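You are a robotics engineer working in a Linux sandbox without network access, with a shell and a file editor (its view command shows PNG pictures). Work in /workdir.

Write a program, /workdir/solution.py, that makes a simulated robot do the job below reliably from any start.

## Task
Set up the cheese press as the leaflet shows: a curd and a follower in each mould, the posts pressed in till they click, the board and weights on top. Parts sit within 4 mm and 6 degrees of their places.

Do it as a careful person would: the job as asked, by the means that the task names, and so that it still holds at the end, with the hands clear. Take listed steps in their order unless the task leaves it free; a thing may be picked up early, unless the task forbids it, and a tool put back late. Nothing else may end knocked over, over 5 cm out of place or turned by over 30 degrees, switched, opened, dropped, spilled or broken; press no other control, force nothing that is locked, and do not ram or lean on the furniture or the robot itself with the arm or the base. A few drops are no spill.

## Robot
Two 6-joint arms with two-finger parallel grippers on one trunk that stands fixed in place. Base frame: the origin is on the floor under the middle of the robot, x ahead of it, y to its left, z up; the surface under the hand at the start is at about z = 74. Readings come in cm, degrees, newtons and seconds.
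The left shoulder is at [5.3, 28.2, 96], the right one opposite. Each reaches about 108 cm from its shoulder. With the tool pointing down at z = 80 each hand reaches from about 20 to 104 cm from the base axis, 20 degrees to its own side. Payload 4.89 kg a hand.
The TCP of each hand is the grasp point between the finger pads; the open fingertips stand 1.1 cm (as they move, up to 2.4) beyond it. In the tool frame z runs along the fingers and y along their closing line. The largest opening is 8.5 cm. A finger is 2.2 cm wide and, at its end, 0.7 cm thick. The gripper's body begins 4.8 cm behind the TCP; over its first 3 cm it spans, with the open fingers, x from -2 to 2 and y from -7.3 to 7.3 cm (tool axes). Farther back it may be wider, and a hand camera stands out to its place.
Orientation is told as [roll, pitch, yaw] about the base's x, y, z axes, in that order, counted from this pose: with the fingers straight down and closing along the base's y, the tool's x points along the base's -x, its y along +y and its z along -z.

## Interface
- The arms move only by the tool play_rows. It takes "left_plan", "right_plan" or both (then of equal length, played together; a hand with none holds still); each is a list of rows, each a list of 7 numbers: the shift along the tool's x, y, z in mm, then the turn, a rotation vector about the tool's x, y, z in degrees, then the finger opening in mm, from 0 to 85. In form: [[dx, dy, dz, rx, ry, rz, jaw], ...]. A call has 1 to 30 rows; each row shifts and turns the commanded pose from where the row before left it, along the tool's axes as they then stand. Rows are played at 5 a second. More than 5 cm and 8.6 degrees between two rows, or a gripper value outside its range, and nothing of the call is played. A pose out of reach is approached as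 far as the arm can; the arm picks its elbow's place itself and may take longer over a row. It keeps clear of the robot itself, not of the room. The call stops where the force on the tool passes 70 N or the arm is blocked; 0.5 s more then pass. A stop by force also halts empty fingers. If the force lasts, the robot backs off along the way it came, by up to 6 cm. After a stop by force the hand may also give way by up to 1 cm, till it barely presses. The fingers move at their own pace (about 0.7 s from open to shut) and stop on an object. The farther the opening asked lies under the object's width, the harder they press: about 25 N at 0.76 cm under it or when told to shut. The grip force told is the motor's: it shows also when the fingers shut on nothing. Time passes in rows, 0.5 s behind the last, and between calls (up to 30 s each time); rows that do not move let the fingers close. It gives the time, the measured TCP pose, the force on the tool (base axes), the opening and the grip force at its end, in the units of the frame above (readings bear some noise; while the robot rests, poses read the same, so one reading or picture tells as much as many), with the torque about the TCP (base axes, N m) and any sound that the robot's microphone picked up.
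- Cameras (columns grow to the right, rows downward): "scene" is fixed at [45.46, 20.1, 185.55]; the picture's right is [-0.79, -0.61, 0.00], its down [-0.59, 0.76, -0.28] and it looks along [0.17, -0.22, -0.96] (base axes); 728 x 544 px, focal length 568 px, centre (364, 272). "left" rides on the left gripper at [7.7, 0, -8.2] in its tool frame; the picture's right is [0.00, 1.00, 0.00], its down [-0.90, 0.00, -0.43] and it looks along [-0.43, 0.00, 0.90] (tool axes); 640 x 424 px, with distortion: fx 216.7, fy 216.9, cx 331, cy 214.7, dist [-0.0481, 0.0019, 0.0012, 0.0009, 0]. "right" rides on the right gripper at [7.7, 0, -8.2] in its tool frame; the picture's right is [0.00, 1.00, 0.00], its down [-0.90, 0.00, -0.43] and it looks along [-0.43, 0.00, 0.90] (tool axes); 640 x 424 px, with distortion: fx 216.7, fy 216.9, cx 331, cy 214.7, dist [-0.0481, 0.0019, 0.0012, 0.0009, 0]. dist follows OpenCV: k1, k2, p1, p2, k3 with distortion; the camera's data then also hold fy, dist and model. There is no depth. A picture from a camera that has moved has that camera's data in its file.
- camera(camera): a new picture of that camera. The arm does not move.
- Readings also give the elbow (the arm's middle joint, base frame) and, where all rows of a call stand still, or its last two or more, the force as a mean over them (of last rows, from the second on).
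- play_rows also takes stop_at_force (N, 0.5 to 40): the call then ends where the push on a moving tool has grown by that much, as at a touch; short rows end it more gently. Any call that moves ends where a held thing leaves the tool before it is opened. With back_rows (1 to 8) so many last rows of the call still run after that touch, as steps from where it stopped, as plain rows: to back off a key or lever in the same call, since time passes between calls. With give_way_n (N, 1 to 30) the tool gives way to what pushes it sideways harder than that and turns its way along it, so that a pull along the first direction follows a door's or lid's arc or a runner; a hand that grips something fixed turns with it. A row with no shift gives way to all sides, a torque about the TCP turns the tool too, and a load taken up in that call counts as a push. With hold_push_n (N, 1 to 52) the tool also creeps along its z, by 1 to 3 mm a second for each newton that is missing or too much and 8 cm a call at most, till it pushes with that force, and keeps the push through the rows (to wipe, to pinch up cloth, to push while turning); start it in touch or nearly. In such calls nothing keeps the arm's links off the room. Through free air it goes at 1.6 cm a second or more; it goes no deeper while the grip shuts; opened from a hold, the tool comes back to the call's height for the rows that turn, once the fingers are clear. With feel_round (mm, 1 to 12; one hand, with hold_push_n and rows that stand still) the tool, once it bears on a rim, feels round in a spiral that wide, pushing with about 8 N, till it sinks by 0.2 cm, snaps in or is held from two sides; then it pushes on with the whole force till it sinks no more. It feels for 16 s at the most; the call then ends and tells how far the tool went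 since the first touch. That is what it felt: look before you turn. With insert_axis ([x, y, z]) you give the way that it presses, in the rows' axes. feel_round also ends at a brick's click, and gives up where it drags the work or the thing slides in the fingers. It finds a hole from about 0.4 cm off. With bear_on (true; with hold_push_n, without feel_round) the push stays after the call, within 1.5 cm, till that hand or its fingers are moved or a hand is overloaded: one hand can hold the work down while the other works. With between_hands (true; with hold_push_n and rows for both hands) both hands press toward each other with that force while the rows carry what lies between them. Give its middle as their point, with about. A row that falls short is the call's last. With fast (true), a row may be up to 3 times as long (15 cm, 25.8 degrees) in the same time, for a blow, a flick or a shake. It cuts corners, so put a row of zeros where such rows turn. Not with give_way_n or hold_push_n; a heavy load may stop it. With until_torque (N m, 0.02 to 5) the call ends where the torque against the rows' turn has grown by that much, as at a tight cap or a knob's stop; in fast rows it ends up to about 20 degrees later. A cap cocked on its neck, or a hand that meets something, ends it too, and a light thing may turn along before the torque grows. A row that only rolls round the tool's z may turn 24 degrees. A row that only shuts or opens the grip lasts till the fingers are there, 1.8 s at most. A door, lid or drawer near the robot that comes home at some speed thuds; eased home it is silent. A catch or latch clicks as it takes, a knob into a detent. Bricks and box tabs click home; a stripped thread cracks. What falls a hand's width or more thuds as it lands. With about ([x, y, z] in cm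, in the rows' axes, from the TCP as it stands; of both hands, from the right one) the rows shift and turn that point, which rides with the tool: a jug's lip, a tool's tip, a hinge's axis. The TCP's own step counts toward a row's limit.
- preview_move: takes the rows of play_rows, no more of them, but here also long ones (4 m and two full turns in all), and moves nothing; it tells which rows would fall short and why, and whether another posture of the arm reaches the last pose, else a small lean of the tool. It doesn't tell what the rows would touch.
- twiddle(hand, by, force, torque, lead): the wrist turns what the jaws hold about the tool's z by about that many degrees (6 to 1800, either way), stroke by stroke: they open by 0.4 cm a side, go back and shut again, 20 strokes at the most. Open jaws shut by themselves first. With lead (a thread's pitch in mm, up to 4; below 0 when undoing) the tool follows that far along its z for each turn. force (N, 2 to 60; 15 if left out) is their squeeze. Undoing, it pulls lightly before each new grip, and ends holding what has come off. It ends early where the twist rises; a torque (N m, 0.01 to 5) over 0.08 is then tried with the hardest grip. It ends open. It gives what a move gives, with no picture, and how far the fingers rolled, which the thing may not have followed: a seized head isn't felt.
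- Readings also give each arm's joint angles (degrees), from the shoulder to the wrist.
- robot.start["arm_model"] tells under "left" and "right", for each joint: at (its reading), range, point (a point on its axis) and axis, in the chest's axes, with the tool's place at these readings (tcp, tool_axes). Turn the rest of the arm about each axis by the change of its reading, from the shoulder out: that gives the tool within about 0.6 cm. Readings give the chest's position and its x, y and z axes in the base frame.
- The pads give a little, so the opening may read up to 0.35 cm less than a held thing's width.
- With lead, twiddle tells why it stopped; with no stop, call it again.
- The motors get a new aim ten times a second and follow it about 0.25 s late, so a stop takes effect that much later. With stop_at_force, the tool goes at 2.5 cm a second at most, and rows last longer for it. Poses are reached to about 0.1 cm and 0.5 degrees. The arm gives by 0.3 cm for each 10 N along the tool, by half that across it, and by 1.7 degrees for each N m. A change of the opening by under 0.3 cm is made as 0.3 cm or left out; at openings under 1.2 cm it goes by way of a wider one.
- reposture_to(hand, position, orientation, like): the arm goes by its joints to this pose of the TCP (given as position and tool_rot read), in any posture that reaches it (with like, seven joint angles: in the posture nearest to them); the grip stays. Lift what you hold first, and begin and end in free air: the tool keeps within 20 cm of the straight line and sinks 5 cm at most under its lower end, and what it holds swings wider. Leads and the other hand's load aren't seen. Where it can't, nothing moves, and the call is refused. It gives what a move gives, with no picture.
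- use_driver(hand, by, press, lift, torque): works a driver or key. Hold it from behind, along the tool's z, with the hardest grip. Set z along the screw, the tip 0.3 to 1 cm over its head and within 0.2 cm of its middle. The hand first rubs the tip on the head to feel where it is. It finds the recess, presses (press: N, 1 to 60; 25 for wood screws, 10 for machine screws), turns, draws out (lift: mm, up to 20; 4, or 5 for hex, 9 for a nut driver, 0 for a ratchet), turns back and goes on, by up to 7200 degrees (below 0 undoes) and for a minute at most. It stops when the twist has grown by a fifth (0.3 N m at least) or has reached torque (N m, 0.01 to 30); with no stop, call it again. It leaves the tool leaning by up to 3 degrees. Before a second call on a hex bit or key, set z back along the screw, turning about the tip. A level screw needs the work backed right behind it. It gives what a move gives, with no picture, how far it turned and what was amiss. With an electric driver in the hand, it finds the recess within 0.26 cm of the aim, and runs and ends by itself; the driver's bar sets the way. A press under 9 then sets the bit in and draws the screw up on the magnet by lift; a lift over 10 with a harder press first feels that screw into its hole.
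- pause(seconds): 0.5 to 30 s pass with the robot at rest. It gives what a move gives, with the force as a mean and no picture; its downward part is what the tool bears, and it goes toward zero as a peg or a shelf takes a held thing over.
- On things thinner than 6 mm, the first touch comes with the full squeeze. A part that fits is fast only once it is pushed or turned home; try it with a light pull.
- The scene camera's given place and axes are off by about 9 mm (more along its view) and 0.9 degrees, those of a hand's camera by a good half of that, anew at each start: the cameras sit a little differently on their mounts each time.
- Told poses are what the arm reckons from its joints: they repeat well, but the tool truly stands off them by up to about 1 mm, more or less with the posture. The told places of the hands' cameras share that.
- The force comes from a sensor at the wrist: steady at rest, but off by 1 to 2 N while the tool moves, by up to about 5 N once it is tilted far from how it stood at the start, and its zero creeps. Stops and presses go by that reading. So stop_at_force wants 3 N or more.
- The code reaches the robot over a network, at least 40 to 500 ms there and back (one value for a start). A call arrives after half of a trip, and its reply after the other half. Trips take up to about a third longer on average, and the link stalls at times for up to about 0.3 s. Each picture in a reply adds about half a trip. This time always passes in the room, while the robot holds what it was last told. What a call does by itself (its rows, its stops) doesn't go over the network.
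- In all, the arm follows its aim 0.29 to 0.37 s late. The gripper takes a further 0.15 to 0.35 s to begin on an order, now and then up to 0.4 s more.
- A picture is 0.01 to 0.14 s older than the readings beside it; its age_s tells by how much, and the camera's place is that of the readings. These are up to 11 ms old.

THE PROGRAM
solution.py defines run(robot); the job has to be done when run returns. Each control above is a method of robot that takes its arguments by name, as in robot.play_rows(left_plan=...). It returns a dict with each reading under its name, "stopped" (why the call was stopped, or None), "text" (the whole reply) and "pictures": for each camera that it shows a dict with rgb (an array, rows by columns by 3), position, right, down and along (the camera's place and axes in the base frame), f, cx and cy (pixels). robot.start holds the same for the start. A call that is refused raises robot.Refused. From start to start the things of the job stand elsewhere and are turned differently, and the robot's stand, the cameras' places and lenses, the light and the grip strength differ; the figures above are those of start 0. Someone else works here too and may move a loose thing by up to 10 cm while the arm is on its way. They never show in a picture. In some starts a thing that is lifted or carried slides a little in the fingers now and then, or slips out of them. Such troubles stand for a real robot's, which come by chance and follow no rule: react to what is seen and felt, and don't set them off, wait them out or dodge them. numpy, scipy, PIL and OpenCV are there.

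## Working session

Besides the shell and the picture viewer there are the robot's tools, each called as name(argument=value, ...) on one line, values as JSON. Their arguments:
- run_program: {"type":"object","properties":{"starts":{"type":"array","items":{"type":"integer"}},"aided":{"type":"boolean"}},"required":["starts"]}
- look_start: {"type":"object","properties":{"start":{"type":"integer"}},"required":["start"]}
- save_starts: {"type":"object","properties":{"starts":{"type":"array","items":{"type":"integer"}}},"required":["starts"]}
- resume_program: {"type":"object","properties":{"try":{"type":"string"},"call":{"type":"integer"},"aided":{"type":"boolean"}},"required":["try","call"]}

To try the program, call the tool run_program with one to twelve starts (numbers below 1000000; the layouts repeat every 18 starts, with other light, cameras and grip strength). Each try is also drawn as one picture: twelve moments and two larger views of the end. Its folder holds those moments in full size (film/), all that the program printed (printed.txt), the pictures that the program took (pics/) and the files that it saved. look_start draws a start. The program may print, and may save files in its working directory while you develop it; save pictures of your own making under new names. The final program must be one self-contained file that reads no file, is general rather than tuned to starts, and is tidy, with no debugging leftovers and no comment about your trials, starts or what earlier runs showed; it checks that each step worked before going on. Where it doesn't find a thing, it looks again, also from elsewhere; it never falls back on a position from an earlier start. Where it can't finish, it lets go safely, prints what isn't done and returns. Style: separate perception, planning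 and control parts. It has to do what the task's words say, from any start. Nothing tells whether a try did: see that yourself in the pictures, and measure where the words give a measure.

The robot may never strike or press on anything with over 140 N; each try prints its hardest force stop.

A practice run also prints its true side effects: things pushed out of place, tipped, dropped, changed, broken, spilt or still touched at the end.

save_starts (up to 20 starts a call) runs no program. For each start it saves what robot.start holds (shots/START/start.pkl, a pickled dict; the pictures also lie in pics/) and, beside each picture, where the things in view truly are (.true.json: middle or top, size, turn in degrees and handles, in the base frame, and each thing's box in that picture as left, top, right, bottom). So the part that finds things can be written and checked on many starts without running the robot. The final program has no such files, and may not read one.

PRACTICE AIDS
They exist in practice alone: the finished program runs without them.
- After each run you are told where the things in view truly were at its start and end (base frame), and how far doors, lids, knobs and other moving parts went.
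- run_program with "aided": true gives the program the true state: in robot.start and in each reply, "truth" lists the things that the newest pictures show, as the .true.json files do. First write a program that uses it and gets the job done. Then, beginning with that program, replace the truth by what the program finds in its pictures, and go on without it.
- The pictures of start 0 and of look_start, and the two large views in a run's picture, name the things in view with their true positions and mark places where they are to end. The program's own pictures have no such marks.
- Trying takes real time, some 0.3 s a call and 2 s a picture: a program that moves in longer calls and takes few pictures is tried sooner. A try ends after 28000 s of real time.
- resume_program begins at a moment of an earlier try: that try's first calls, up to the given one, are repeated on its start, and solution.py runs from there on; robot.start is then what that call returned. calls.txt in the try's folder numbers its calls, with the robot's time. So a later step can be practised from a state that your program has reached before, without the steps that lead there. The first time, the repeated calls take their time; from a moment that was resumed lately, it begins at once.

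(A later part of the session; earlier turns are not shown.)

View /workdir/dev/m37.png

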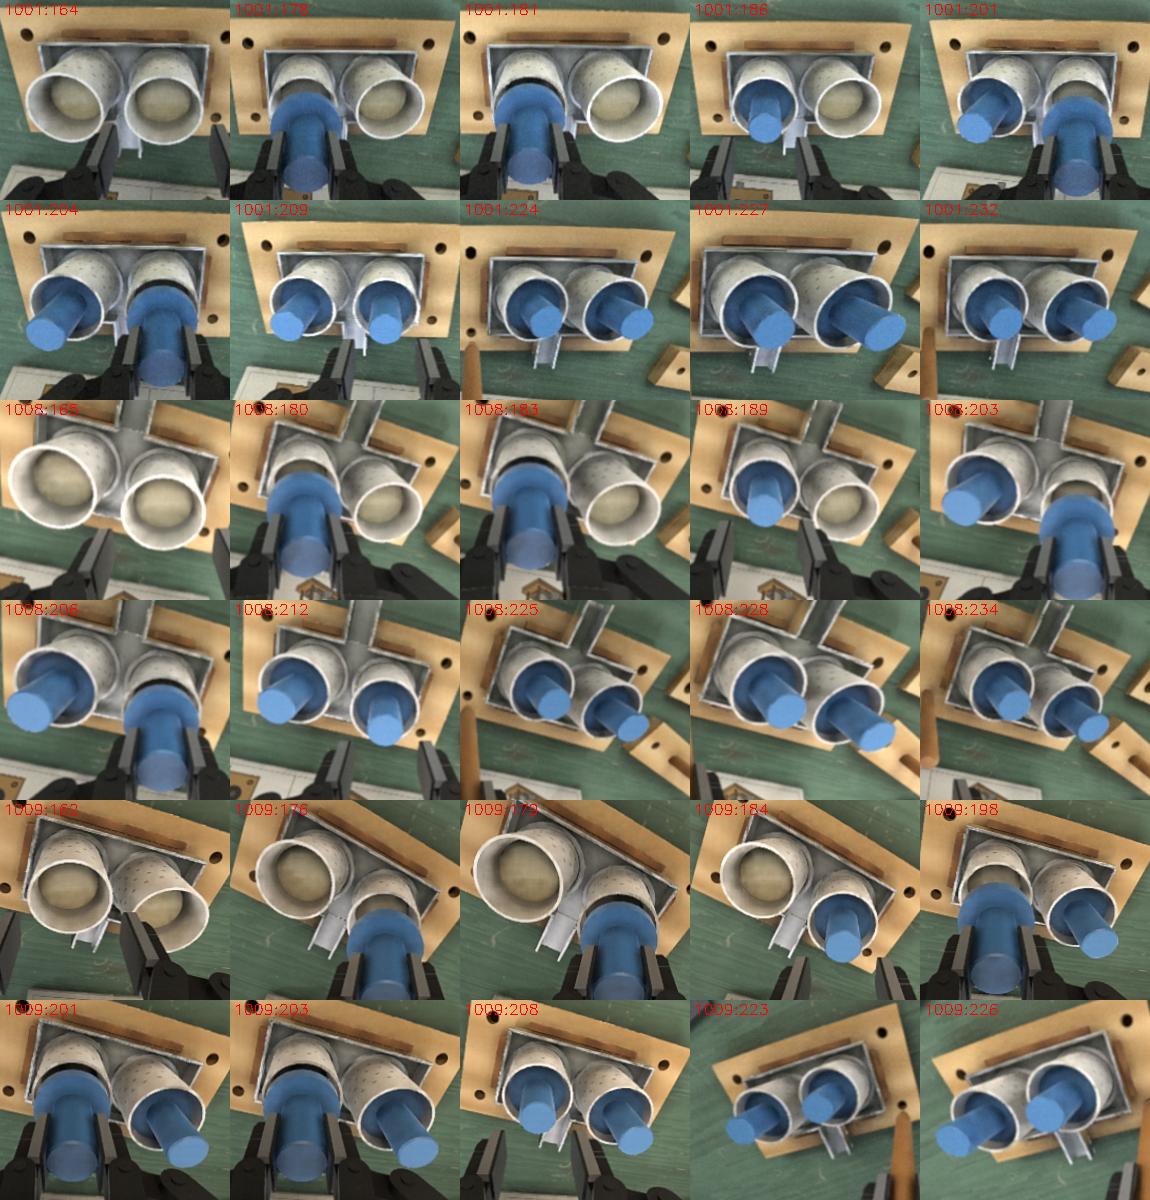

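View /workdir/runs/037_start1000/film.png

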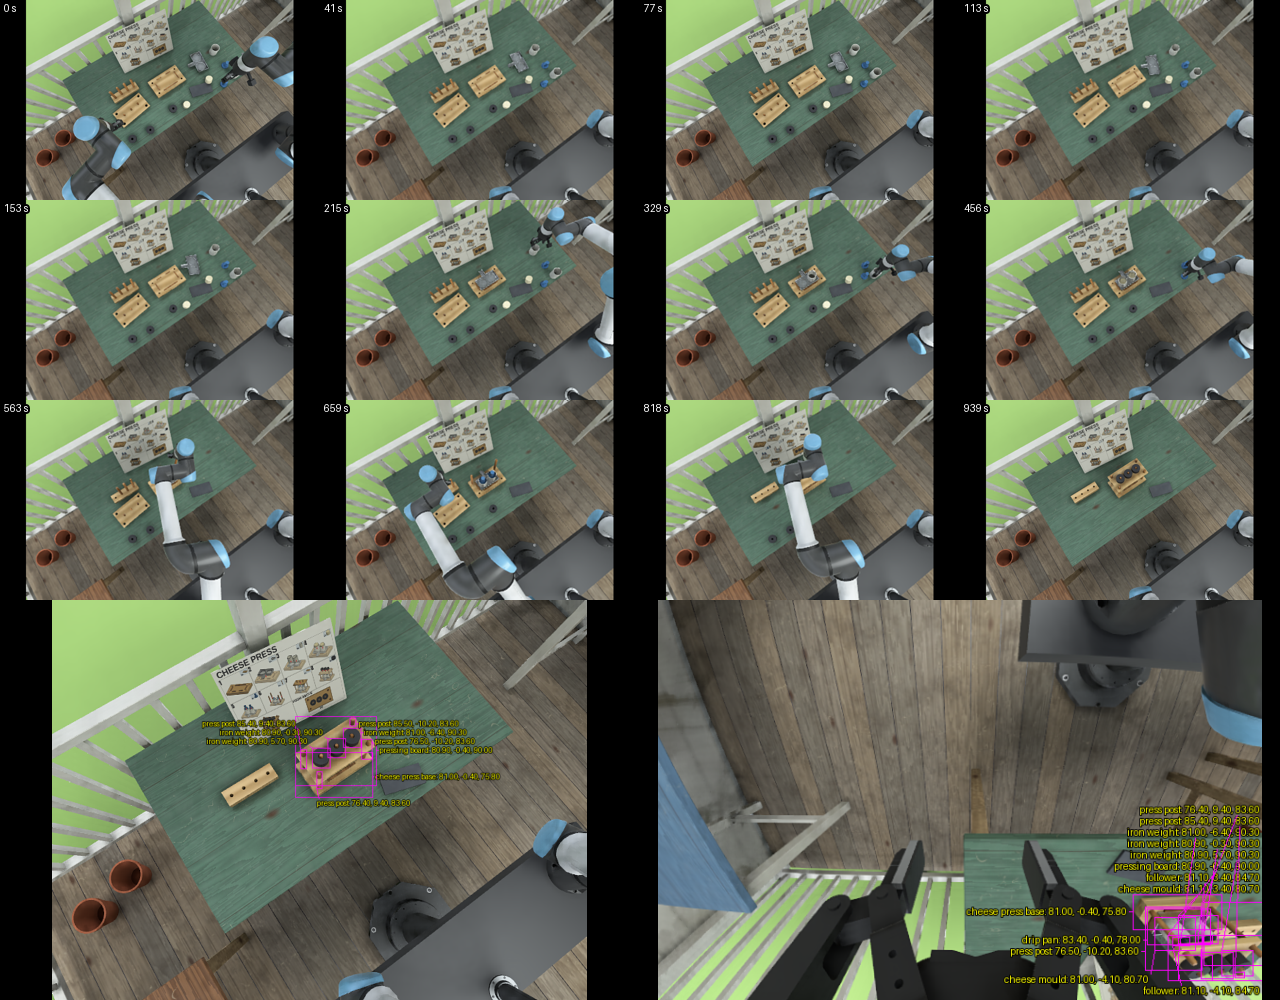

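View /workdir/runs/037_start1002/film.png

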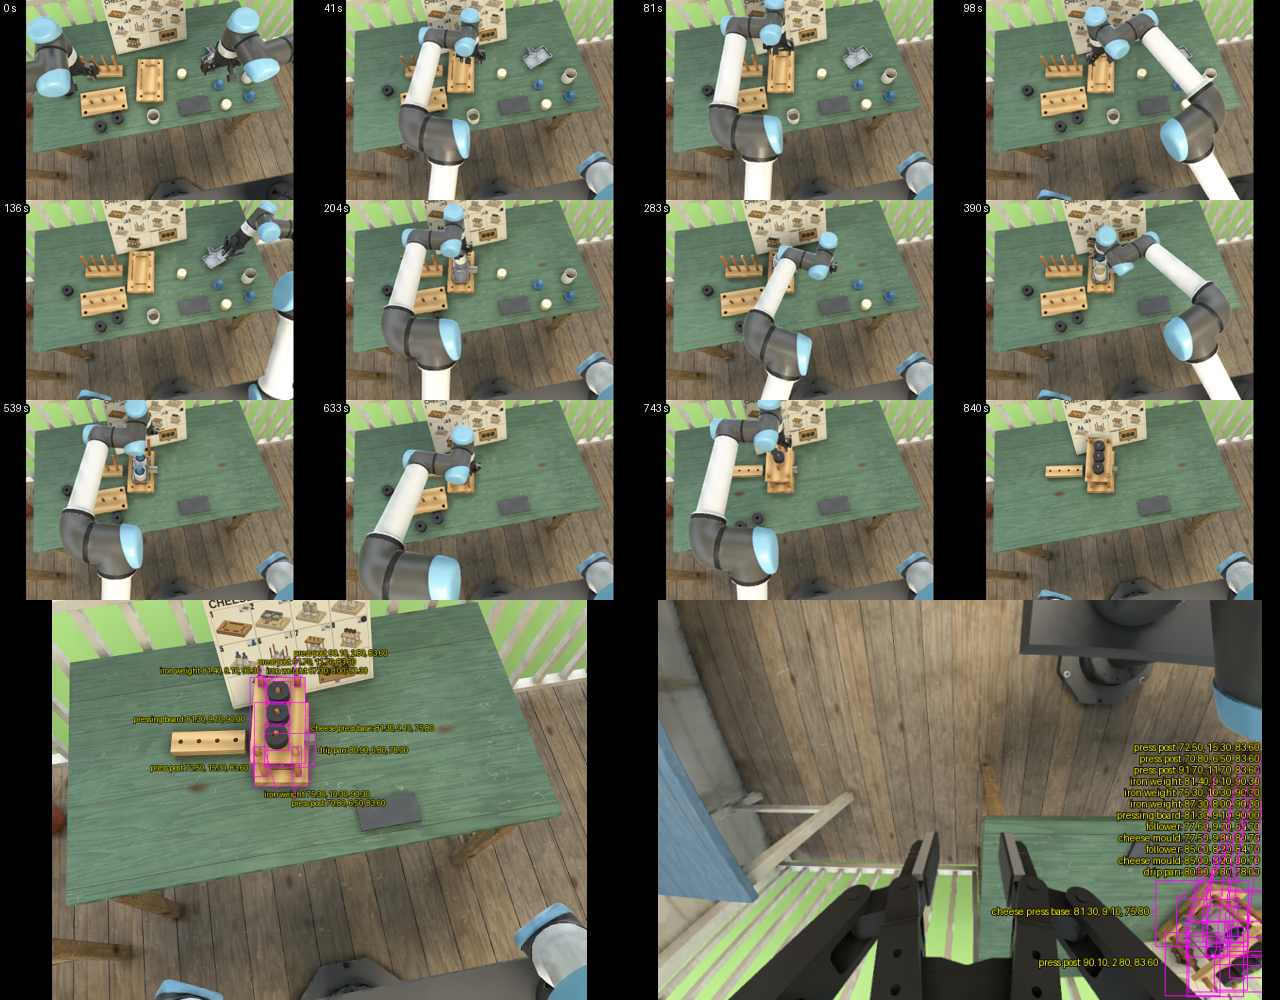

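run_program(starts=[1012,1013,1014,1015,1016,1017,1018,1019,1020,1021,1022,1023])

```text
start 1012: the program ran to its end; ended at 783 s after 417 calls; force stops 0; side effects: none; picture: runs/038_start1012/film.png
truly, at the start (base frame, cm): cheese press base middle [65.3, 2.2, 75.8], turned -176.0 degrees; drip pan middle [89.1, -36.4, 75.0], turned 4.0 degrees; cheese mould middle [87.9, -1.4, 77.3], turned 97.0 degrees; curd round middle [76.8, -13.8, 76.0], turned 25.0 degrees; follower middle [67.9, -35.8, 76.9], turned -172.0 degrees; cheese mould middle [77.0, -50.1, 77.3], turned -169.0 degrees; curd round middle [70.1, -24.4, 76.0], turned 178.0 degrees; follower middle [57.7, -37.0, 76.9], turned -27.0 degrees; pressing board middle [68.5, 27.0, 76.4], turned -90.0 degrees; iron weight middle [56.3, 38.6, 75.3], turned -109.0 degrees; iron weight middle [53.7, 20.7, 75.3], turned -136.0 degrees; iron weight middle [83.3, 8.4, 75.3], turned 85.0 degrees; press post middle [80.7, 32.6, 83.1], turned -75.0 degrees; press post middle [82.0, 27.8, 83.1], turned -75.0 degrees; press post middle [83.3, 22.9, 83.1], turned -75.0 degrees; press post middle [84.6, 18.1, 83.1], turned -75.0 degrees
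truly, at the end (base frame, cm): cheese press base middle [65.3, 2.2, 75.8], turned -176.0 degrees; drip pan middle [65.1, 4.5, 78.0], turned -176.0 degrees; cheese mould middle [61.5, 2.0, 80.7], turned 102.0 degrees; follower middle [69.0, 2.3, 84.7], turned -169.0 degrees; cheese mould middle [69.1, 2.4, 80.7], turned -168.0 degrees; follower middle [61.5, 2.0, 84.7], turned -23.0 degrees; pressing board middle [65.2, 2.2, 90.0], turned -176.0 degrees; iron weight middle [71.2, 2.6, 90.3], turned -107.0 degrees; iron weight middle [65.2, 2.1, 90.3], turned -146.0 degrees; iron weight middle [59.1, 1.8, 90.3], turned -123.0 degrees; press post middle [74.8, 7.4, 83.6], turned -85.0 degrees; press post middle [75.4, -1.6, 83.6], turned -39.0 degrees; press post middle [55.2, 6.1, 83.6], turned -72.0 degrees; press post middle [55.8, -2.9, 83.6], turned -57.0 degrees
Trouble: a move was stopped in row 8 (right hand): the held thing left the tool; the commanded pose is now the measured one.
The cheese press is set up.

start 1013: the program ran to its end; ended at 717 s after 369 calls; force stops 0; side effects: none; picture: runs/038_start1013/film.png
truly, at the start (base frame, cm): cheese press base middle [73.3, 7.5, 75.8], turned 171.0 degrees; drip pan middle [94.4, -28.6, 75.0], turned 38.0 degrees; cheese mould middle [54.4, 3.9, 77.3], turned -56.0 degrees; curd round middle [51.1, -12.1, 76.5], turned -10.0 degrees; follower middle [81.6, -11.6, 76.9], turned 55.0 degrees; cheese mould middle [67.4, -26.7, 77.3], turned 66.0 degrees; curd round middle [67.9, -9.6, 76.0], turned -39.0 degrees; follower middle [68.1, -50.0, 76.9], turned 65.0 degrees; pressing board middle [68.9, 34.7, 76.4], turned -93.0 degrees; iron weight middle [93.5, 40.1, 75.3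], turned -163.0 degrees; iron weight middle [52.7, 14.2, 75.3], turned -26.0 degrees; iron weight middle [57.0, 25.4, 75.3], turned 92.0 degrees; press post middle [81.4, 43.8, 83.1], turned -92.0 degrees; press post middle [81.2, 38.8, 83.1], turned -92.0 degrees; press post middle [81.1, 33.8, 83.1], turned -92.0 degrees; press post middle [80.9, 28.9, 83.1], turned -92.0 degrees
truly, at the end (base frame, cm): cheese press base middle [73.3, 7.5, 75.8], turned 171.0 degrees; drip pan middle [73.7, 9.7, 78.0], turned 171.0 degrees; cheese mould middle [77.0, 6.9, 80.7], turned -54.0 degrees; follower middle [77.1, 7.0, 84.7], turned 57.0 degrees; cheese mould middle [69.5, 8.2, 80.7], turned 88.0 degrees; follower middle [69.6, 8.3, 84.7], turned 80.0 degrees; pressing board middle [73.3, 7.4, 90.0], turned -9.0 degrees; iron weight middle [67.3, 8.4, 90.3], turned -173.0 degrees; iron weight middle [73.3, 7.4, 90.3], turned -20.0 degrees; iron weight middle [79.3, 6.4, 90.3], turned 81.0 degrees; press post middle [83.8, 10.3, 83.6], turned -159.0 degrees; press post middle [82.3, 1.4, 83.6], turned -40.0 degrees; press post middle [64.4, 13.5, 83.6], turned -40.0 degrees; press post middle [62.9, 4.6, 83.6], turned -100.0 degrees
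The cheese press is set up.

start 1014: the program ran to its end; ended at 679 s after 385 calls; force stops 0; side effects: none; picture: runs/038_start1014/film.png
truly, at the start (base frame, cm): cheese press base middle [81.2, 3.9, 75.8], turned -96.0 degrees; drip pan middle [98.6, -21.2, 75.0], turned -82.0 degrees; cheese mould middle [95.4, -5.2, 77.3], turned 92.0 degrees; curd round middle [68.0, -28.2, 76.0], turned 165.0 degrees; follower middle [81.2, -39.4, 76.9], turned 165.0 degrees; cheese mould middle [85.6, -24.7, 77.3], turned 65.0 degrees; curd round middle [71.8, -36.7, 76.0], turned 84.0 degrees; follower middle [90.9, -36.7, 76.9], turned -175.0 degrees; pressing board middle [79.6, 41.4, 76.4], turned -90.0 degrees; iron weight middle [65.2, 28.2, 75.3], turned -4.0 degrees; iron weight middle [64.9, 0.2, 75.3], turned -21.0 degrees; iron weight middle [66.0, 18.9, 75.3], turned 151.0 degrees; press post middle [93.2, 42.9, 83.1], turned -86.0 degrees; press post middle [93.5, 37.9, 83.1], turned -86.0 degrees; press post middle [93.9, 32.9, 83.1], turned -86.0 degrees; press post middle [94.2, 28.0, 83.1], turned -86.0 degrees
truly, at the end (base frame, cm): cheese press base middle [81.2, 3.9, 75.8], turned -96.0 degrees; drip pan middle [78.9, 4.1, 78.0], turned -96.0 degrees; cheese mould middle [80.9, 0.0, 80.7], turned 129.0 degrees; follower middle [80.9, 0.0, 84.7], turned 173.0 degrees; cheese mould middle [81.6, 7.7, 80.7], turned 91.0 degrees; follower middle [81.6, 7.7, 84.7], turned -169.0 degrees; pressing board middle [81.1, 3.9, 90.0], turned -95.0 degrees; iron weight middle [81.7, 9.9, 90.3], turned -55.0 degrees; iron weight middle [80.6, -2.2, 90.3], turned 34.0 degrees; iron weight middle [81.1, 3.9, 90.3], turned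 114.0 degrees; press post middle [86.6, 13.2, 83.6], turned -66.0 degrees; press post middle [84.7, -6.3, 83.6], turned -66.0 degrees; press post middle [77.7, 14.1, 83.6], turned -74.0 degrees; press post middle [75.7, -5.4, 83.6], turned -95.0 degrees
The cheese press is set up.

start 1015: the program ran to its end; ended at 875 s after 466 calls; force stops 0; side effects: none; picture: runs/038_start1015/film.png
truly, at the start (base frame, cm): cheese press base middle [64.4, -0.1, 75.8], turned 174.0 degrees; drip pan middle [72.5, -27.8, 75.0], turned -76.0 degrees; cheese mould middle [56.5, -20.0, 77.3], turned -22.0 degrees; curd round middle [44.2, -27.4, 76.8], turned 95.0 degrees; follower middle [50.6, -44.6, 76.9], turned -108.0 degrees; cheese mould middle [67.1, -43.6, 77.3], turned -18.0 degrees; curd round middle [44.4, -9.4, 76.0], turned -142.0 degrees; follower middle [58.8, -30.1, 76.9], turned -172.0 degrees; pressing board middle [63.5, 22.0, 76.4], turned -87.0 degrees; iron weight middle [44.4, 45.9, 75.3], turned -99.0 degrees; iron weight middle [44.0, 36.4, 75.3], turned 94.0 degrees; iron weight middle [46.7, 21.2, 75.3], turned 132.0 degrees; press post middle [76.0, 30.0, 83.1], turned -91.0 degrees; press post middle [76.0, 25.0, 83.1], turned -91.0 degrees; press post middle [75.9, 20.0, 83.1], turned -91.0 degrees; press post middle [75.8, 15.0, 83.1], turned -91.0 degrees
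truly, at the end (base frame, cm): cheese press base middle [64.5, -0.1, 75.8], turned 174.0 degrees; drip pan middle [64.8, 2.2, 78.0], turned 173.0 degrees; cheese mould middle [68.3, -0.6, 80.7], turned 3.0 degrees; follower middle [60.7, 0.3, 84.7], turned -100.0 degrees; cheese mould middle [60.8, 0.4, 80.7], turned -10.0 degrees; follower middle [68.3, -0.5, 84.7], turned -150.0 degrees; pressing board middle [64.4, 0.0, 90.0], turned -6.0 degrees; iron weight middle [58.3, 0.6, 90.3], turned -99.0 degrees; iron weight middle [70.4, -0.6, 90.3], turned 86.0 degrees; iron weight middle [64.3, 0.0, 90.3], turned 126.0 degrees; press post middle [54.2, -3.5, 83.6], turned -98.0 degrees; press post middle [55.2, 5.5, 83.6], turned -55.0 degrees; press post middle [73.7, -5.6, 83.6], turned -63.0 degrees; press post middle [74.7, 3.3, 83.6], turned -51.0 degrees
Trouble: a move was stopped in row 11 (right hand): the held thing left the tool; the commanded pose is now the measured one.
Trouble: a move was stopped in row 14 (left hand): the held thing left the tool; the commanded pose is now the measured one.
The cheese press is set up.

start 1016: the program ran to its end; ended at 746 s after 378 calls; force stops 0; side effects: none; picture: runs/038_start1016/film.png
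truly, at the start (base frame, cm): cheese press base middle [68.8, -6.2, 75.8], turned 69.0 degrees; drip pan middle [86.1, -32.3, 75.0], turned -77.0 degrees; cheese mould middle [67.8, -26.3, 77.3], turned -65.0 degrees; curd round middle [49.3, -19.7, 76.8], turned 42.0 degrees; follower middle [59.2, -45.0, 76.9], turned 4.0 degrees; cheese mould middle [69.9, -37.9, 77.3], turned -124.0 degrees; curd round middle [64.1, -54.9, 76.0], turned -137.0 degrees; follower middle [51.3, -40.3, 76.9], turned -88.0 degrees; pressing board middle [60.9, 24.8, 76.4], turned -90.0 degrees; iron weight middle [49.3, 14.3, 75.3], turned -110.0 degrees; iron weight middle [61.8, 46.4, 75.3], turned 28.0 degrees; iron weight middle [52.0, -8.9, 75.3], turned 139.0 degrees; press post middle [80.0, 32.1, 83.1], turned -108.0 degrees; press post middle [78.4, 27.3, 83.1], turned -108.0 degrees; press post middle [76.9, 22.6, 83.1], turned -108.0 degrees; press post middle [75.3, 17.8, 83.1], turned -108.0 degrees
truly, at the end (base frame, cm): cheese press base middle [68.8, -6.2, 75.8], turned 69.0 degrees; drip pan middle [71.0, -7.1, 78.0], turned 69.0 degrees; cheese mould middle [70.3, -2.8, 80.7], turned -57.0 degrees; follower middle [67.5, -9.8, 84.7], turned 18.0 degrees; cheese mould middle [67.6, -9.8, 80.7], turned -94.0 degrees; pressing board middle [68.8, -6.2, 90.0], turned -111.0 degrees; iron weight middle [66.6, -11.9, 90.3], turned -88.0 degrees; iron weight middle [70.9, -0.7, 90.3], turned 82.0 degrees; iron weight middle [68.7, -6.3, 90.3], turned 147.0 degrees; press post middle [76.6, 1.3, 83.6], turned 174.0 degrees; press post middle [69.5, -17.0, 83.6], turned 159.0 degrees; press post middle [68.2, 4.5, 83.6], turned 175.0 degrees; press post middle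 [61.1, -13.8, 83.6], turned -126.0 degrees
The cheese press is set up.

start 1017: the program ran to its end; ended at 710 s after 389 calls; force stops 0; side effects: none; picture: runs/038_start1017/film.png
truly, at the start (base frame, cm): cheese press base middle [72.7, -0.4, 75.8], turned -110.0 degrees; drip pan middle [73.5, -26.9, 75.0], turned 170.0 degrees; cheese mould middle [56.6, 8.4, 77.3], turned -92.0 degrees; curd round middle [47.5, -38.1, 76.0], turned -144.0 degrees; follower middle [60.5, -19.8, 76.9], turned -5.0 degrees; cheese mould middle [53.1, -51.6, 77.3], turned 87.0 degrees; curd round middle [49.8, -22.6, 76.8], turned -139.0 degrees; follower middle [63.1, -39.4, 76.9], turned -81.0 degrees; pressing board middle [63.5, 27.0, 76.4], turned -90.0 degrees; iron weight middle [84.7, 37.7, 75.3], turned -114.0 degrees; iron weight middle [54.5, 44.3, 75.3], turned 163.0 degrees; iron weight middle [50.9, 17.0, 75.3], turned 57.0 degrees; press post middle [75.8, 35.7, 83.1], turned -90.0 degrees; press post middle [75.8, 30.7, 83.1], turned -90.0 degrees; press post middle [75.7, 25.7, 83.1], turned -90.0 degrees; press post middle [75.7, 20.7, 83.1], turned -90.0 degrees
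truly, at the end (base frame, cm): cheese press base middle [72.7, -0.4, 75.8], turned -110.0 degrees; drip pan middle [70.5, 0.4, 78.0], turned -110.0 degrees; cheese mould middle [74.0, 3.1, 80.7], turned -96.0 degrees; cheese mould middle [71.3, -3.9, 80.7], turned 103.0 degrees; follower middle [71.3, -3.9, 84.7], turned -84.0 degrees; pressing board middle [72.7, -0.4, 90.0], turned -110.0 degrees; iron weight middle [70.6, -6.1, 90.3], turned -90.0 degrees; iron weight middle [74.8, 5.2, 90.3], turned -143.0 degrees; iron weight middle [72.6, -0.4, 90.3], turned 48.0 degrees; press post middle [65.0, -8.0, 83.6], turned -99.0 degrees; press post middle [71.8, 10.4, 83.6], turned -50.0 degrees; press post middle [73.5, -11.1, 83.6], turned -50.0 degrees; press post middle [80.3, 7.2, 83.6], turned -35.0 degrees
The cheese press is set up.

start 1018: the program ran to its end; ended at 693 s after 376 calls; force stops 0; side effects: none; picture: runs/038_start1018/film.png
truly, at the start (base frame, cm): cheese press base middle [81.0, -0.4, 75.8], turned 90.0 degrees; drip pan middle [80.7, -27.2, 75.0], turned 169.0 degrees; cheese mould middle [57.4, -45.0, 77.3], turned -80.0 degrees; curd round middle [58.8, -1.6, 76.0], turned 64.0 degrees; follower middle [56.0, -34.0, 76.9], turned 85.0 degrees; cheese mould middle [81.0, -44.0, 77.3], turned 20.0 degrees; curd round middle [64.6, -26.1, 76.6], turned 155.0 degrees; follower middle [67.0, -44.2, 76.9], turned -97.0 degrees; pressing board middle [77.9, 32.2, 76.4], turned 97.0 degrees; iron weight middle [60.5, 42.2, 75.3], turned 159.0 degrees; iron weight middle [61.9, 7.6, 75.3], turned 171.0 degrees; iron weight middle [58.7, 29.0, 75.3], turned -163.0 degrees; press post middle [91.1, 36.8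, 83.1], turned -91.0 degrees; press post middle [91.1, 31.8, 83.1], turned -91.0 degrees; press post middle [91.0, 26.8, 83.1], turned -91.0 degrees; press post middle [90.9, 21.8, 83.1], turned -91.0 degrees
truly, at the end (base frame, cm): cheese press base middle [81.0, -0.4, 75.8], turned 90.0 degrees; drip pan middle [83.3, -0.4, 78.0], turned 90.0 degrees; cheese mould middle [81.0, 3.4, 80.7], turned -37.0 degrees; cheese mould middle [81.1, -4.1, 80.7], turned 51.0 degrees; follower middle [80.9, 3.5, 84.7], turned -98.0 degrees; pressing board middle [80.9, -0.4, 90.0], turned 90.0 degrees; iron weight middle [81.0, 5.7, 90.3], turned 69.0 degrees; iron weight middle [80.9, -0.3, 90.3], turned 144.0 degrees; iron weight middle [80.9, -6.5, 90.3], turned -120.0 degrees; press post middle [85.5, -10.2, 83.6], turned -75.0 degrees; press post middle [76.5, 9.4, 83.6], turned -106.0 degrees; press post middle [85.5, 9.4, 83.6], turned -31.0 degrees; press post middle [76.5, -10.2, 83.6], turned -104.0 degrees
The cheese press is set up.

start 1019: the program ran to its end; ended at 722 s after 387 calls; force stops 0; side effects: none; picture: runs/038_start1019/film.png
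truly, at the start (base frame, cm): cheese press base middle [76.4, -16.3, 75.8], turned 98.0 degrees; drip pan middle [88.0, -49.3, 75.0], turned 120.0 degrees; cheese mould middle [70.6, -34.5, 77.3], turned 98.0 degrees; curd round middle [60.9, -11.6, 76.0], turned -125.0 degrees; follower middle [54.9, -54.1, 76.9], turned -40.0 degrees; cheese mould middle [68.1, -48.1, 77.3], turned -86.0 degrees; curd round middle [59.4, -21.9, 76.0], turned 88.0 degrees; follower middle [73.4, -66.0, 76.9], turned 110.0 degrees; pressing board middle [70.0, 13.4, 76.4], turned -100.0 degrees; iron weight middle [54.7, 19.7, 75.3], turned -83.0 degrees; iron weight middle [67.1, 34.4, 75.3], turned 101.0 degrees; iron weight middle [55.3, 1.0, 75.3], turned 27.0 degrees; press post middle [83.7, 22.3, 83.1], turned -91.0 degrees; press post middle [83.6, 17.3, 83.1], turned -91.0 degrees; press post middle [83.5, 12.3, 83.1], turned -91.0 degrees; press post middle [83.4, 7.3, 83.1], turned -91.0 degrees
truly, at the end (base frame, cm): cheese press base middle [76.4, -16.3, 75.8], turned 98.0 degrees; drip pan middle [78.7, -15.9, 78.0], turned 98.0 degrees; cheese mould middle [75.8, -12.6, 80.7], turned 146.0 degrees; cheese mould middle [77.0, -20.0, 80.7], turned -64.0 degrees; pressing board middle [76.3, -16.2, 90.0], turned -82.0 degrees; iron weight middle [77.2, -22.3, 90.3], turned -29.0 degrees; iron weight middle [75.5, -10.2, 90.3], turned 21.0 degrees; iron weight middle [76.4, -16.3, 90.3], turned 35.0 degrees; press post middle [79.4, -6.0, 83.6], turned -81.0 degrees; press post middle [70.5, -7.3, 83.6], turned -111.0 degrees; press post middle [73.3, -26.7, 83.6], turned -126.0 degrees; press post middle [82.2, -25.4, 83.6], turned -112.0 degrees
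The cheese press is set up.

start 1020: the program ran to its end; ended at 792 s after 430 calls; force stops 0; side effects: none; picture: runs/038_start1020/film.png
truly, at the start (base frame, cm): cheese press base middle [75.2, 5.1, 75.8], turned -11.0 degrees; drip pan middle [84.4, -33.3, 75.0], turned 111.0 degrees; cheese mould middle [54.2, 7.0, 77.3], turned 140.0 degrees; curd round middle [75.6, -12.3, 76.0], turned 138.0 degrees; follower middle [65.7, -30.4, 76.9], turned 132.0 degrees; cheese mould middle [67.0, -47.0, 77.3], turned -150.0 degrees; curd round middle [54.2, -30.9, 76.0], turned 177.0 degrees; follower middle [56.4, -44.6, 76.9], turned 80.0 degrees; pressing board middle [68.0, 31.0, 76.4], turned -90.0 degrees; iron weight middle [54.6, 33.9, 75.3], turned 158.0 degrees; iron weight middle [57.2, 25.0, 75.3], turned 0.0 degrees; iron weight middle [77.3, 49.4, 75.3], turned 166.0 degrees; press post middle [86.3, 36.4, 83.1], turned -99.0 degrees; press post middle [85.6, 31.4, 83.1], turned -99.0 degrees; press post middle [84.8, 26.5, 83.1], turned -99.0 degrees; press post middle [84.1, 21.5, 83.1], turned -99.0 degrees
truly, at the end (base frame, cm): cheese press base middle [75.2, 5.1, 75.8], turned -11.0 degrees; drip pan middle [74.8, 2.8, 78.0], turned -10.0 degrees; cheese mould middle [79.0, 4.3, 80.7], turned 145.0 degrees; follower middle [78.9, 4.3, 84.7], turned 134.0 degrees; cheese mould middle [71.5, 5.7, 80.7], turned -133.0 degrees; follower middle [71.5, 5.7, 84.7], turned 85.0 degrees; pressing board middle [75.2, 5.2, 90.0], turned -11.0 degrees; iron weight middle [69.2, 6.4, 90.3], turned 147.0 degrees; iron weight middle [75.2, 5.2, 90.3], turned 4.0 degrees; iron weight middle [81.2, 4.2, 90.3], turned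 152.0 degrees; press post middle [64.7, 2.5, 83.6], turned -114.0 degrees; press post middle [66.4, 11.3, 83.6], turned -54.0 degrees; press post middle [85.7, 7.7, 83.6], turned -40.0 degrees; press post middle [84.0, -1.1, 83.6], turned -101.0 degrees
Trouble: a move was stopped in row 7 (right hand): the held thing left the tool; the commanded pose is now the measured one.
The cheese press is set up.

start 1021: the program ran to its end; ended at 810 s after 444 calls; force stops 0; side effects: none; picture: runs/038_start1021/film.png
truly, at the start (base frame, cm): cheese press base middle [73.9, -5.1, 75.8], turned -93.0 degrees; drip pan middle [83.2, -41.3, 75.0], turned 29.0 degrees; cheese mould middle [57.0, 5.7, 77.3], turned -174.0 degrees; curd round middle [51.3, -17.7, 76.6], turned -51.0 degrees; follower middle [58.0, -42.3, 76.9], turned 113.0 degrees; cheese mould middle [78.0, -24.7, 77.3], turned 123.0 degrees; curd round middle [66.6, -37.0, 76.0], turned -161.0 degrees; follower middle [64.5, -57.0, 76.9], turned 143.0 degrees; pressing board middle [68.5, 22.0, 76.4], turned -90.0 degrees; iron weight middle [91.5, 33.3, 75.3], turned -113.0 degrees; iron weight middle [61.6, -8.3, 75.3], turned 178.0 degrees; iron weight middle [55.5, 31.3, 75.3], turned 146.0 degrees; press post middle [82.9, 27.2, 83.1], turned -102.0 degrees; press post middle [81.9, 22.3, 83.1], turned -102.0 degrees; press post middle [80.9, 17.4, 83.1], turned -102.0 degrees; press post middle [79.9, 12.5, 83.1], turned -102.0 degrees
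truly, at the end (base frame, cm): cheese press base middle [71.9, -10.6, 75.8], turned -89.0 degrees; drip pan middle [69.7, -10.7, 78.0], turned -89.0 degrees; cheese mould middle [72.0, -14.4, 80.7], turned -173.0 degrees; follower middle [72.1, -14.5, 84.7], turned 133.0 degrees; cheese mould middle [71.9, -6.8, 80.7], turned 168.0 degrees; follower middle [71.9, -6.7, 84.7], turned 167.0 degrees; pressing board middle [71.9, -10.6, 90.0], turned -89.0 degrees; iron weight middle [71.7, -4.5, 90.3], turned -164.0 degrees; iron weight middle [72.0, -16.6, 90.3], turned 82.0 degrees; iron weight middle [71.9, -10.6, 90.3], turned 117.0 degrees; press post middle [76.2, -0.7, 83.6], turned -179.0 degrees; press post middle [67.2, -0.8, 83.6], turned -117.0 degrees; press post middle [67.5, -20.4, 83.6], turned -63.0 degrees; press post middle [76.5, -20.3, 83.6], turned -119.0 degrees
Trouble: a move was stopped in row 7 (left hand): the held thing left the tool; the commanded pose is now the measured one.
Trouble: the weight has shifted in the fingers.
The cheese press is set up.

start 1022: the program ran to its end; ended at 652 s after 288 calls; force stops 0; side effects: none; picture: runs/038_start1022/film.png
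truly, at the start (base frame, cm): cheese press base middle [90.9, -11.4, 75.8], turned -83.0 degrees; drip pan middle [103.3, -49.1, 75.0], turned 80.0 degrees; cheese mould middle [76.7, -8.0, 77.3], turned 107.0 degrees; curd round middle [79.5, -44.0, 76.0], turned -103.0 degrees; follower middle [91.5, -31.0, 76.9], turned 56.0 degrees; cheese mould middle [67.2, -50.2, 77.3], turned -103.0 degrees; curd round middle [68.7, -30.1, 76.8], turned 96.0 degrees; follower middle [89.8, -56.1, 76.9], turned 86.0 degrees; pressing board middle [78.2, 17.2, 76.4], turned -95.0 degrees; iron weight middle [65.4, 6.9, 75.3], turned 71.0 degrees; iron weight middle [64.0, -2.0, 75.3], turned -23.0 degrees; iron weight middle [66.6, -13.7, 75.3], turned -35.0 degrees; press post middle [90.5, 26.1, 83.1], turned -86.0 degrees; press post middle [90.9, 21.1, 83.1], turned -86.0 degrees; press post middle [91.2, 16.1, 83.1], turned -86.0 degrees; press post middle [91.6, 11.1, 83.1], turned -86.0 degrees
truly, at the end (base frame, cm): cheese press base middle [90.9, -11.4, 75.8], turned -83.0 degrees; drip pan middle [100.7, -48.1, 75.0], turned 81.0 degrees; cheese mould middle [76.7, -8.0, 77.3], turned 107.0 degrees; curd round middle [79.5, -44.0, 76.0], turned -103.0 degrees; follower middle [91.5, -31.0, 76.9], turned 56.0 degrees; cheese mould middle [67.2, -50.2, 77.3], turned -103.0 degrees; curd round middle [68.7, -30.1, 76.8], turned 96.0 degrees; follower middle [89.8, -56.1, 76.9], turned 86.0 degrees; pressing board middle [78.2, 17.2, 76.4], turned -95.0 degrees; iron weight middle [65.4, 6.9, 75.3], turned 71.0 degrees; iron weight middle [64.0, -2.0, 75.3], turned -23.0 degrees; iron weight middle [66.6, -13.7, 75.3], turned -35.0 degrees; press post middle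 [90.5, 26.1, 83.1], turned -86.0 degrees; press post middle [90.9, 21.1, 83.1], turned -86.0 degrees; press post middle [91.2, 16.1, 83.1], turned -86.0 degrees; press post middle [91.6, 11.1, 83.1], turned -86.0 degrees
Trouble: a drip pan was hemmed in and had to be pushed free.
Trouble: a drip pan was hemmed in and had to be pushed free.
Trouble: a drip pan was hemmed in and had to be pushed free.
Trouble: a drip pan was hemmed in and had to be pushed free.
Trouble: a drip pan was hemmed in and had to be pushed free.
Trouble: a drip pan was hemmed in and had to be pushed free.
Trouble: a drip pan was hemmed in and had to be pushed free.
Trouble: a drip pan was hemmed in and had to be pushed free.
Trouble: a drip pan was hemmed in and had to be pushed free.
Stopped: a step failed too often.
Not done: drip pan, mould, mould, curd, curd, follower, follower, post, post, post, post, board, weight, weight, weight.

start 1023: the program ran to its end; ended at 762 s after 413 calls; force stops 0; side effects: none; picture: runs/038_start1023/film.png
truly, at the start (base frame, cm): cheese press base middle [83.6, 4.1, 75.8], turned 3.0 degrees; drip pan middle [84.8, -26.6, 75.0], turned 177.0 degrees; cheese mould middle [67.5, -42.2, 77.3], turned 10.0 degrees; curd round middle [67.1, -9.9, 76.8], turned -140.0 degrees; follower middle [83.5, -39.2, 76.9], turned -120.0 degrees; cheese mould middle [98.7, -11.1, 77.3], turned -35.0 degrees; curd round middle [67.1, -33.6, 76.0], turned -67.0 degrees; follower middle [83.0, -8.9, 76.9], turned -143.0 degrees; pressing board middle [78.2, 27.7, 76.4], turned -94.0 degrees; iron weight middle [63.7, -0.5, 75.3], turned -134.0 degrees; iron weight middle [95.8, 46.5, 75.3], turned 8.0 degrees; iron weight middle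 [59.4, 9.0, 75.3], turned 142.0 degrees; press post middle [93.3, 31.3, 83.1], turned -95.0 degrees; press post middle [92.8, 26.4, 83.1], turned -95.0 degrees; press post middle [92.4, 21.4, 83.1], turned -95.0 degrees; press post middle [91.9, 16.4, 83.1], turned -95.0 degrees
truly, at the end (base frame, cm): cheese press base middle [83.7, 4.2, 75.8], turned 3.0 degrees; drip pan middle [83.9, 1.9, 78.0], turned 3.0 degrees; cheese mould middle [87.6, 4.3, 80.7], turned 18.0 degrees; follower middle [87.5, 4.3, 84.7], turned -120.0 degrees; cheese mould middle [79.9, 4.0, 80.7], turned -32.0 degrees; follower middle [79.8, 4.0, 84.7], turned -150.0 degrees; pressing board middle [83.8, 4.2, 90.0], turned -177.0 degrees; iron weight middle [83.8, 4.2, 90.3], turned -134.0 degrees; iron weight middle [89.8, 4.6, 90.3], turned 12.0 degrees; iron weight middle [77.7, 3.9, 90.3], turned 161.0 degrees; press post middle [93.2, 9.2, 83.6], turned -55.0 degrees; press post middle [74.2, -0.9, 83.6], turned -72.0 degrees; press post middle [73.7, 8.1, 83.6], turned -101.0 degrees; press post middle [93.8, 0.3, 83.6], turned -116.0 degrees
Trouble: the curd is not where it was seen.
The cheese press is set up.
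```

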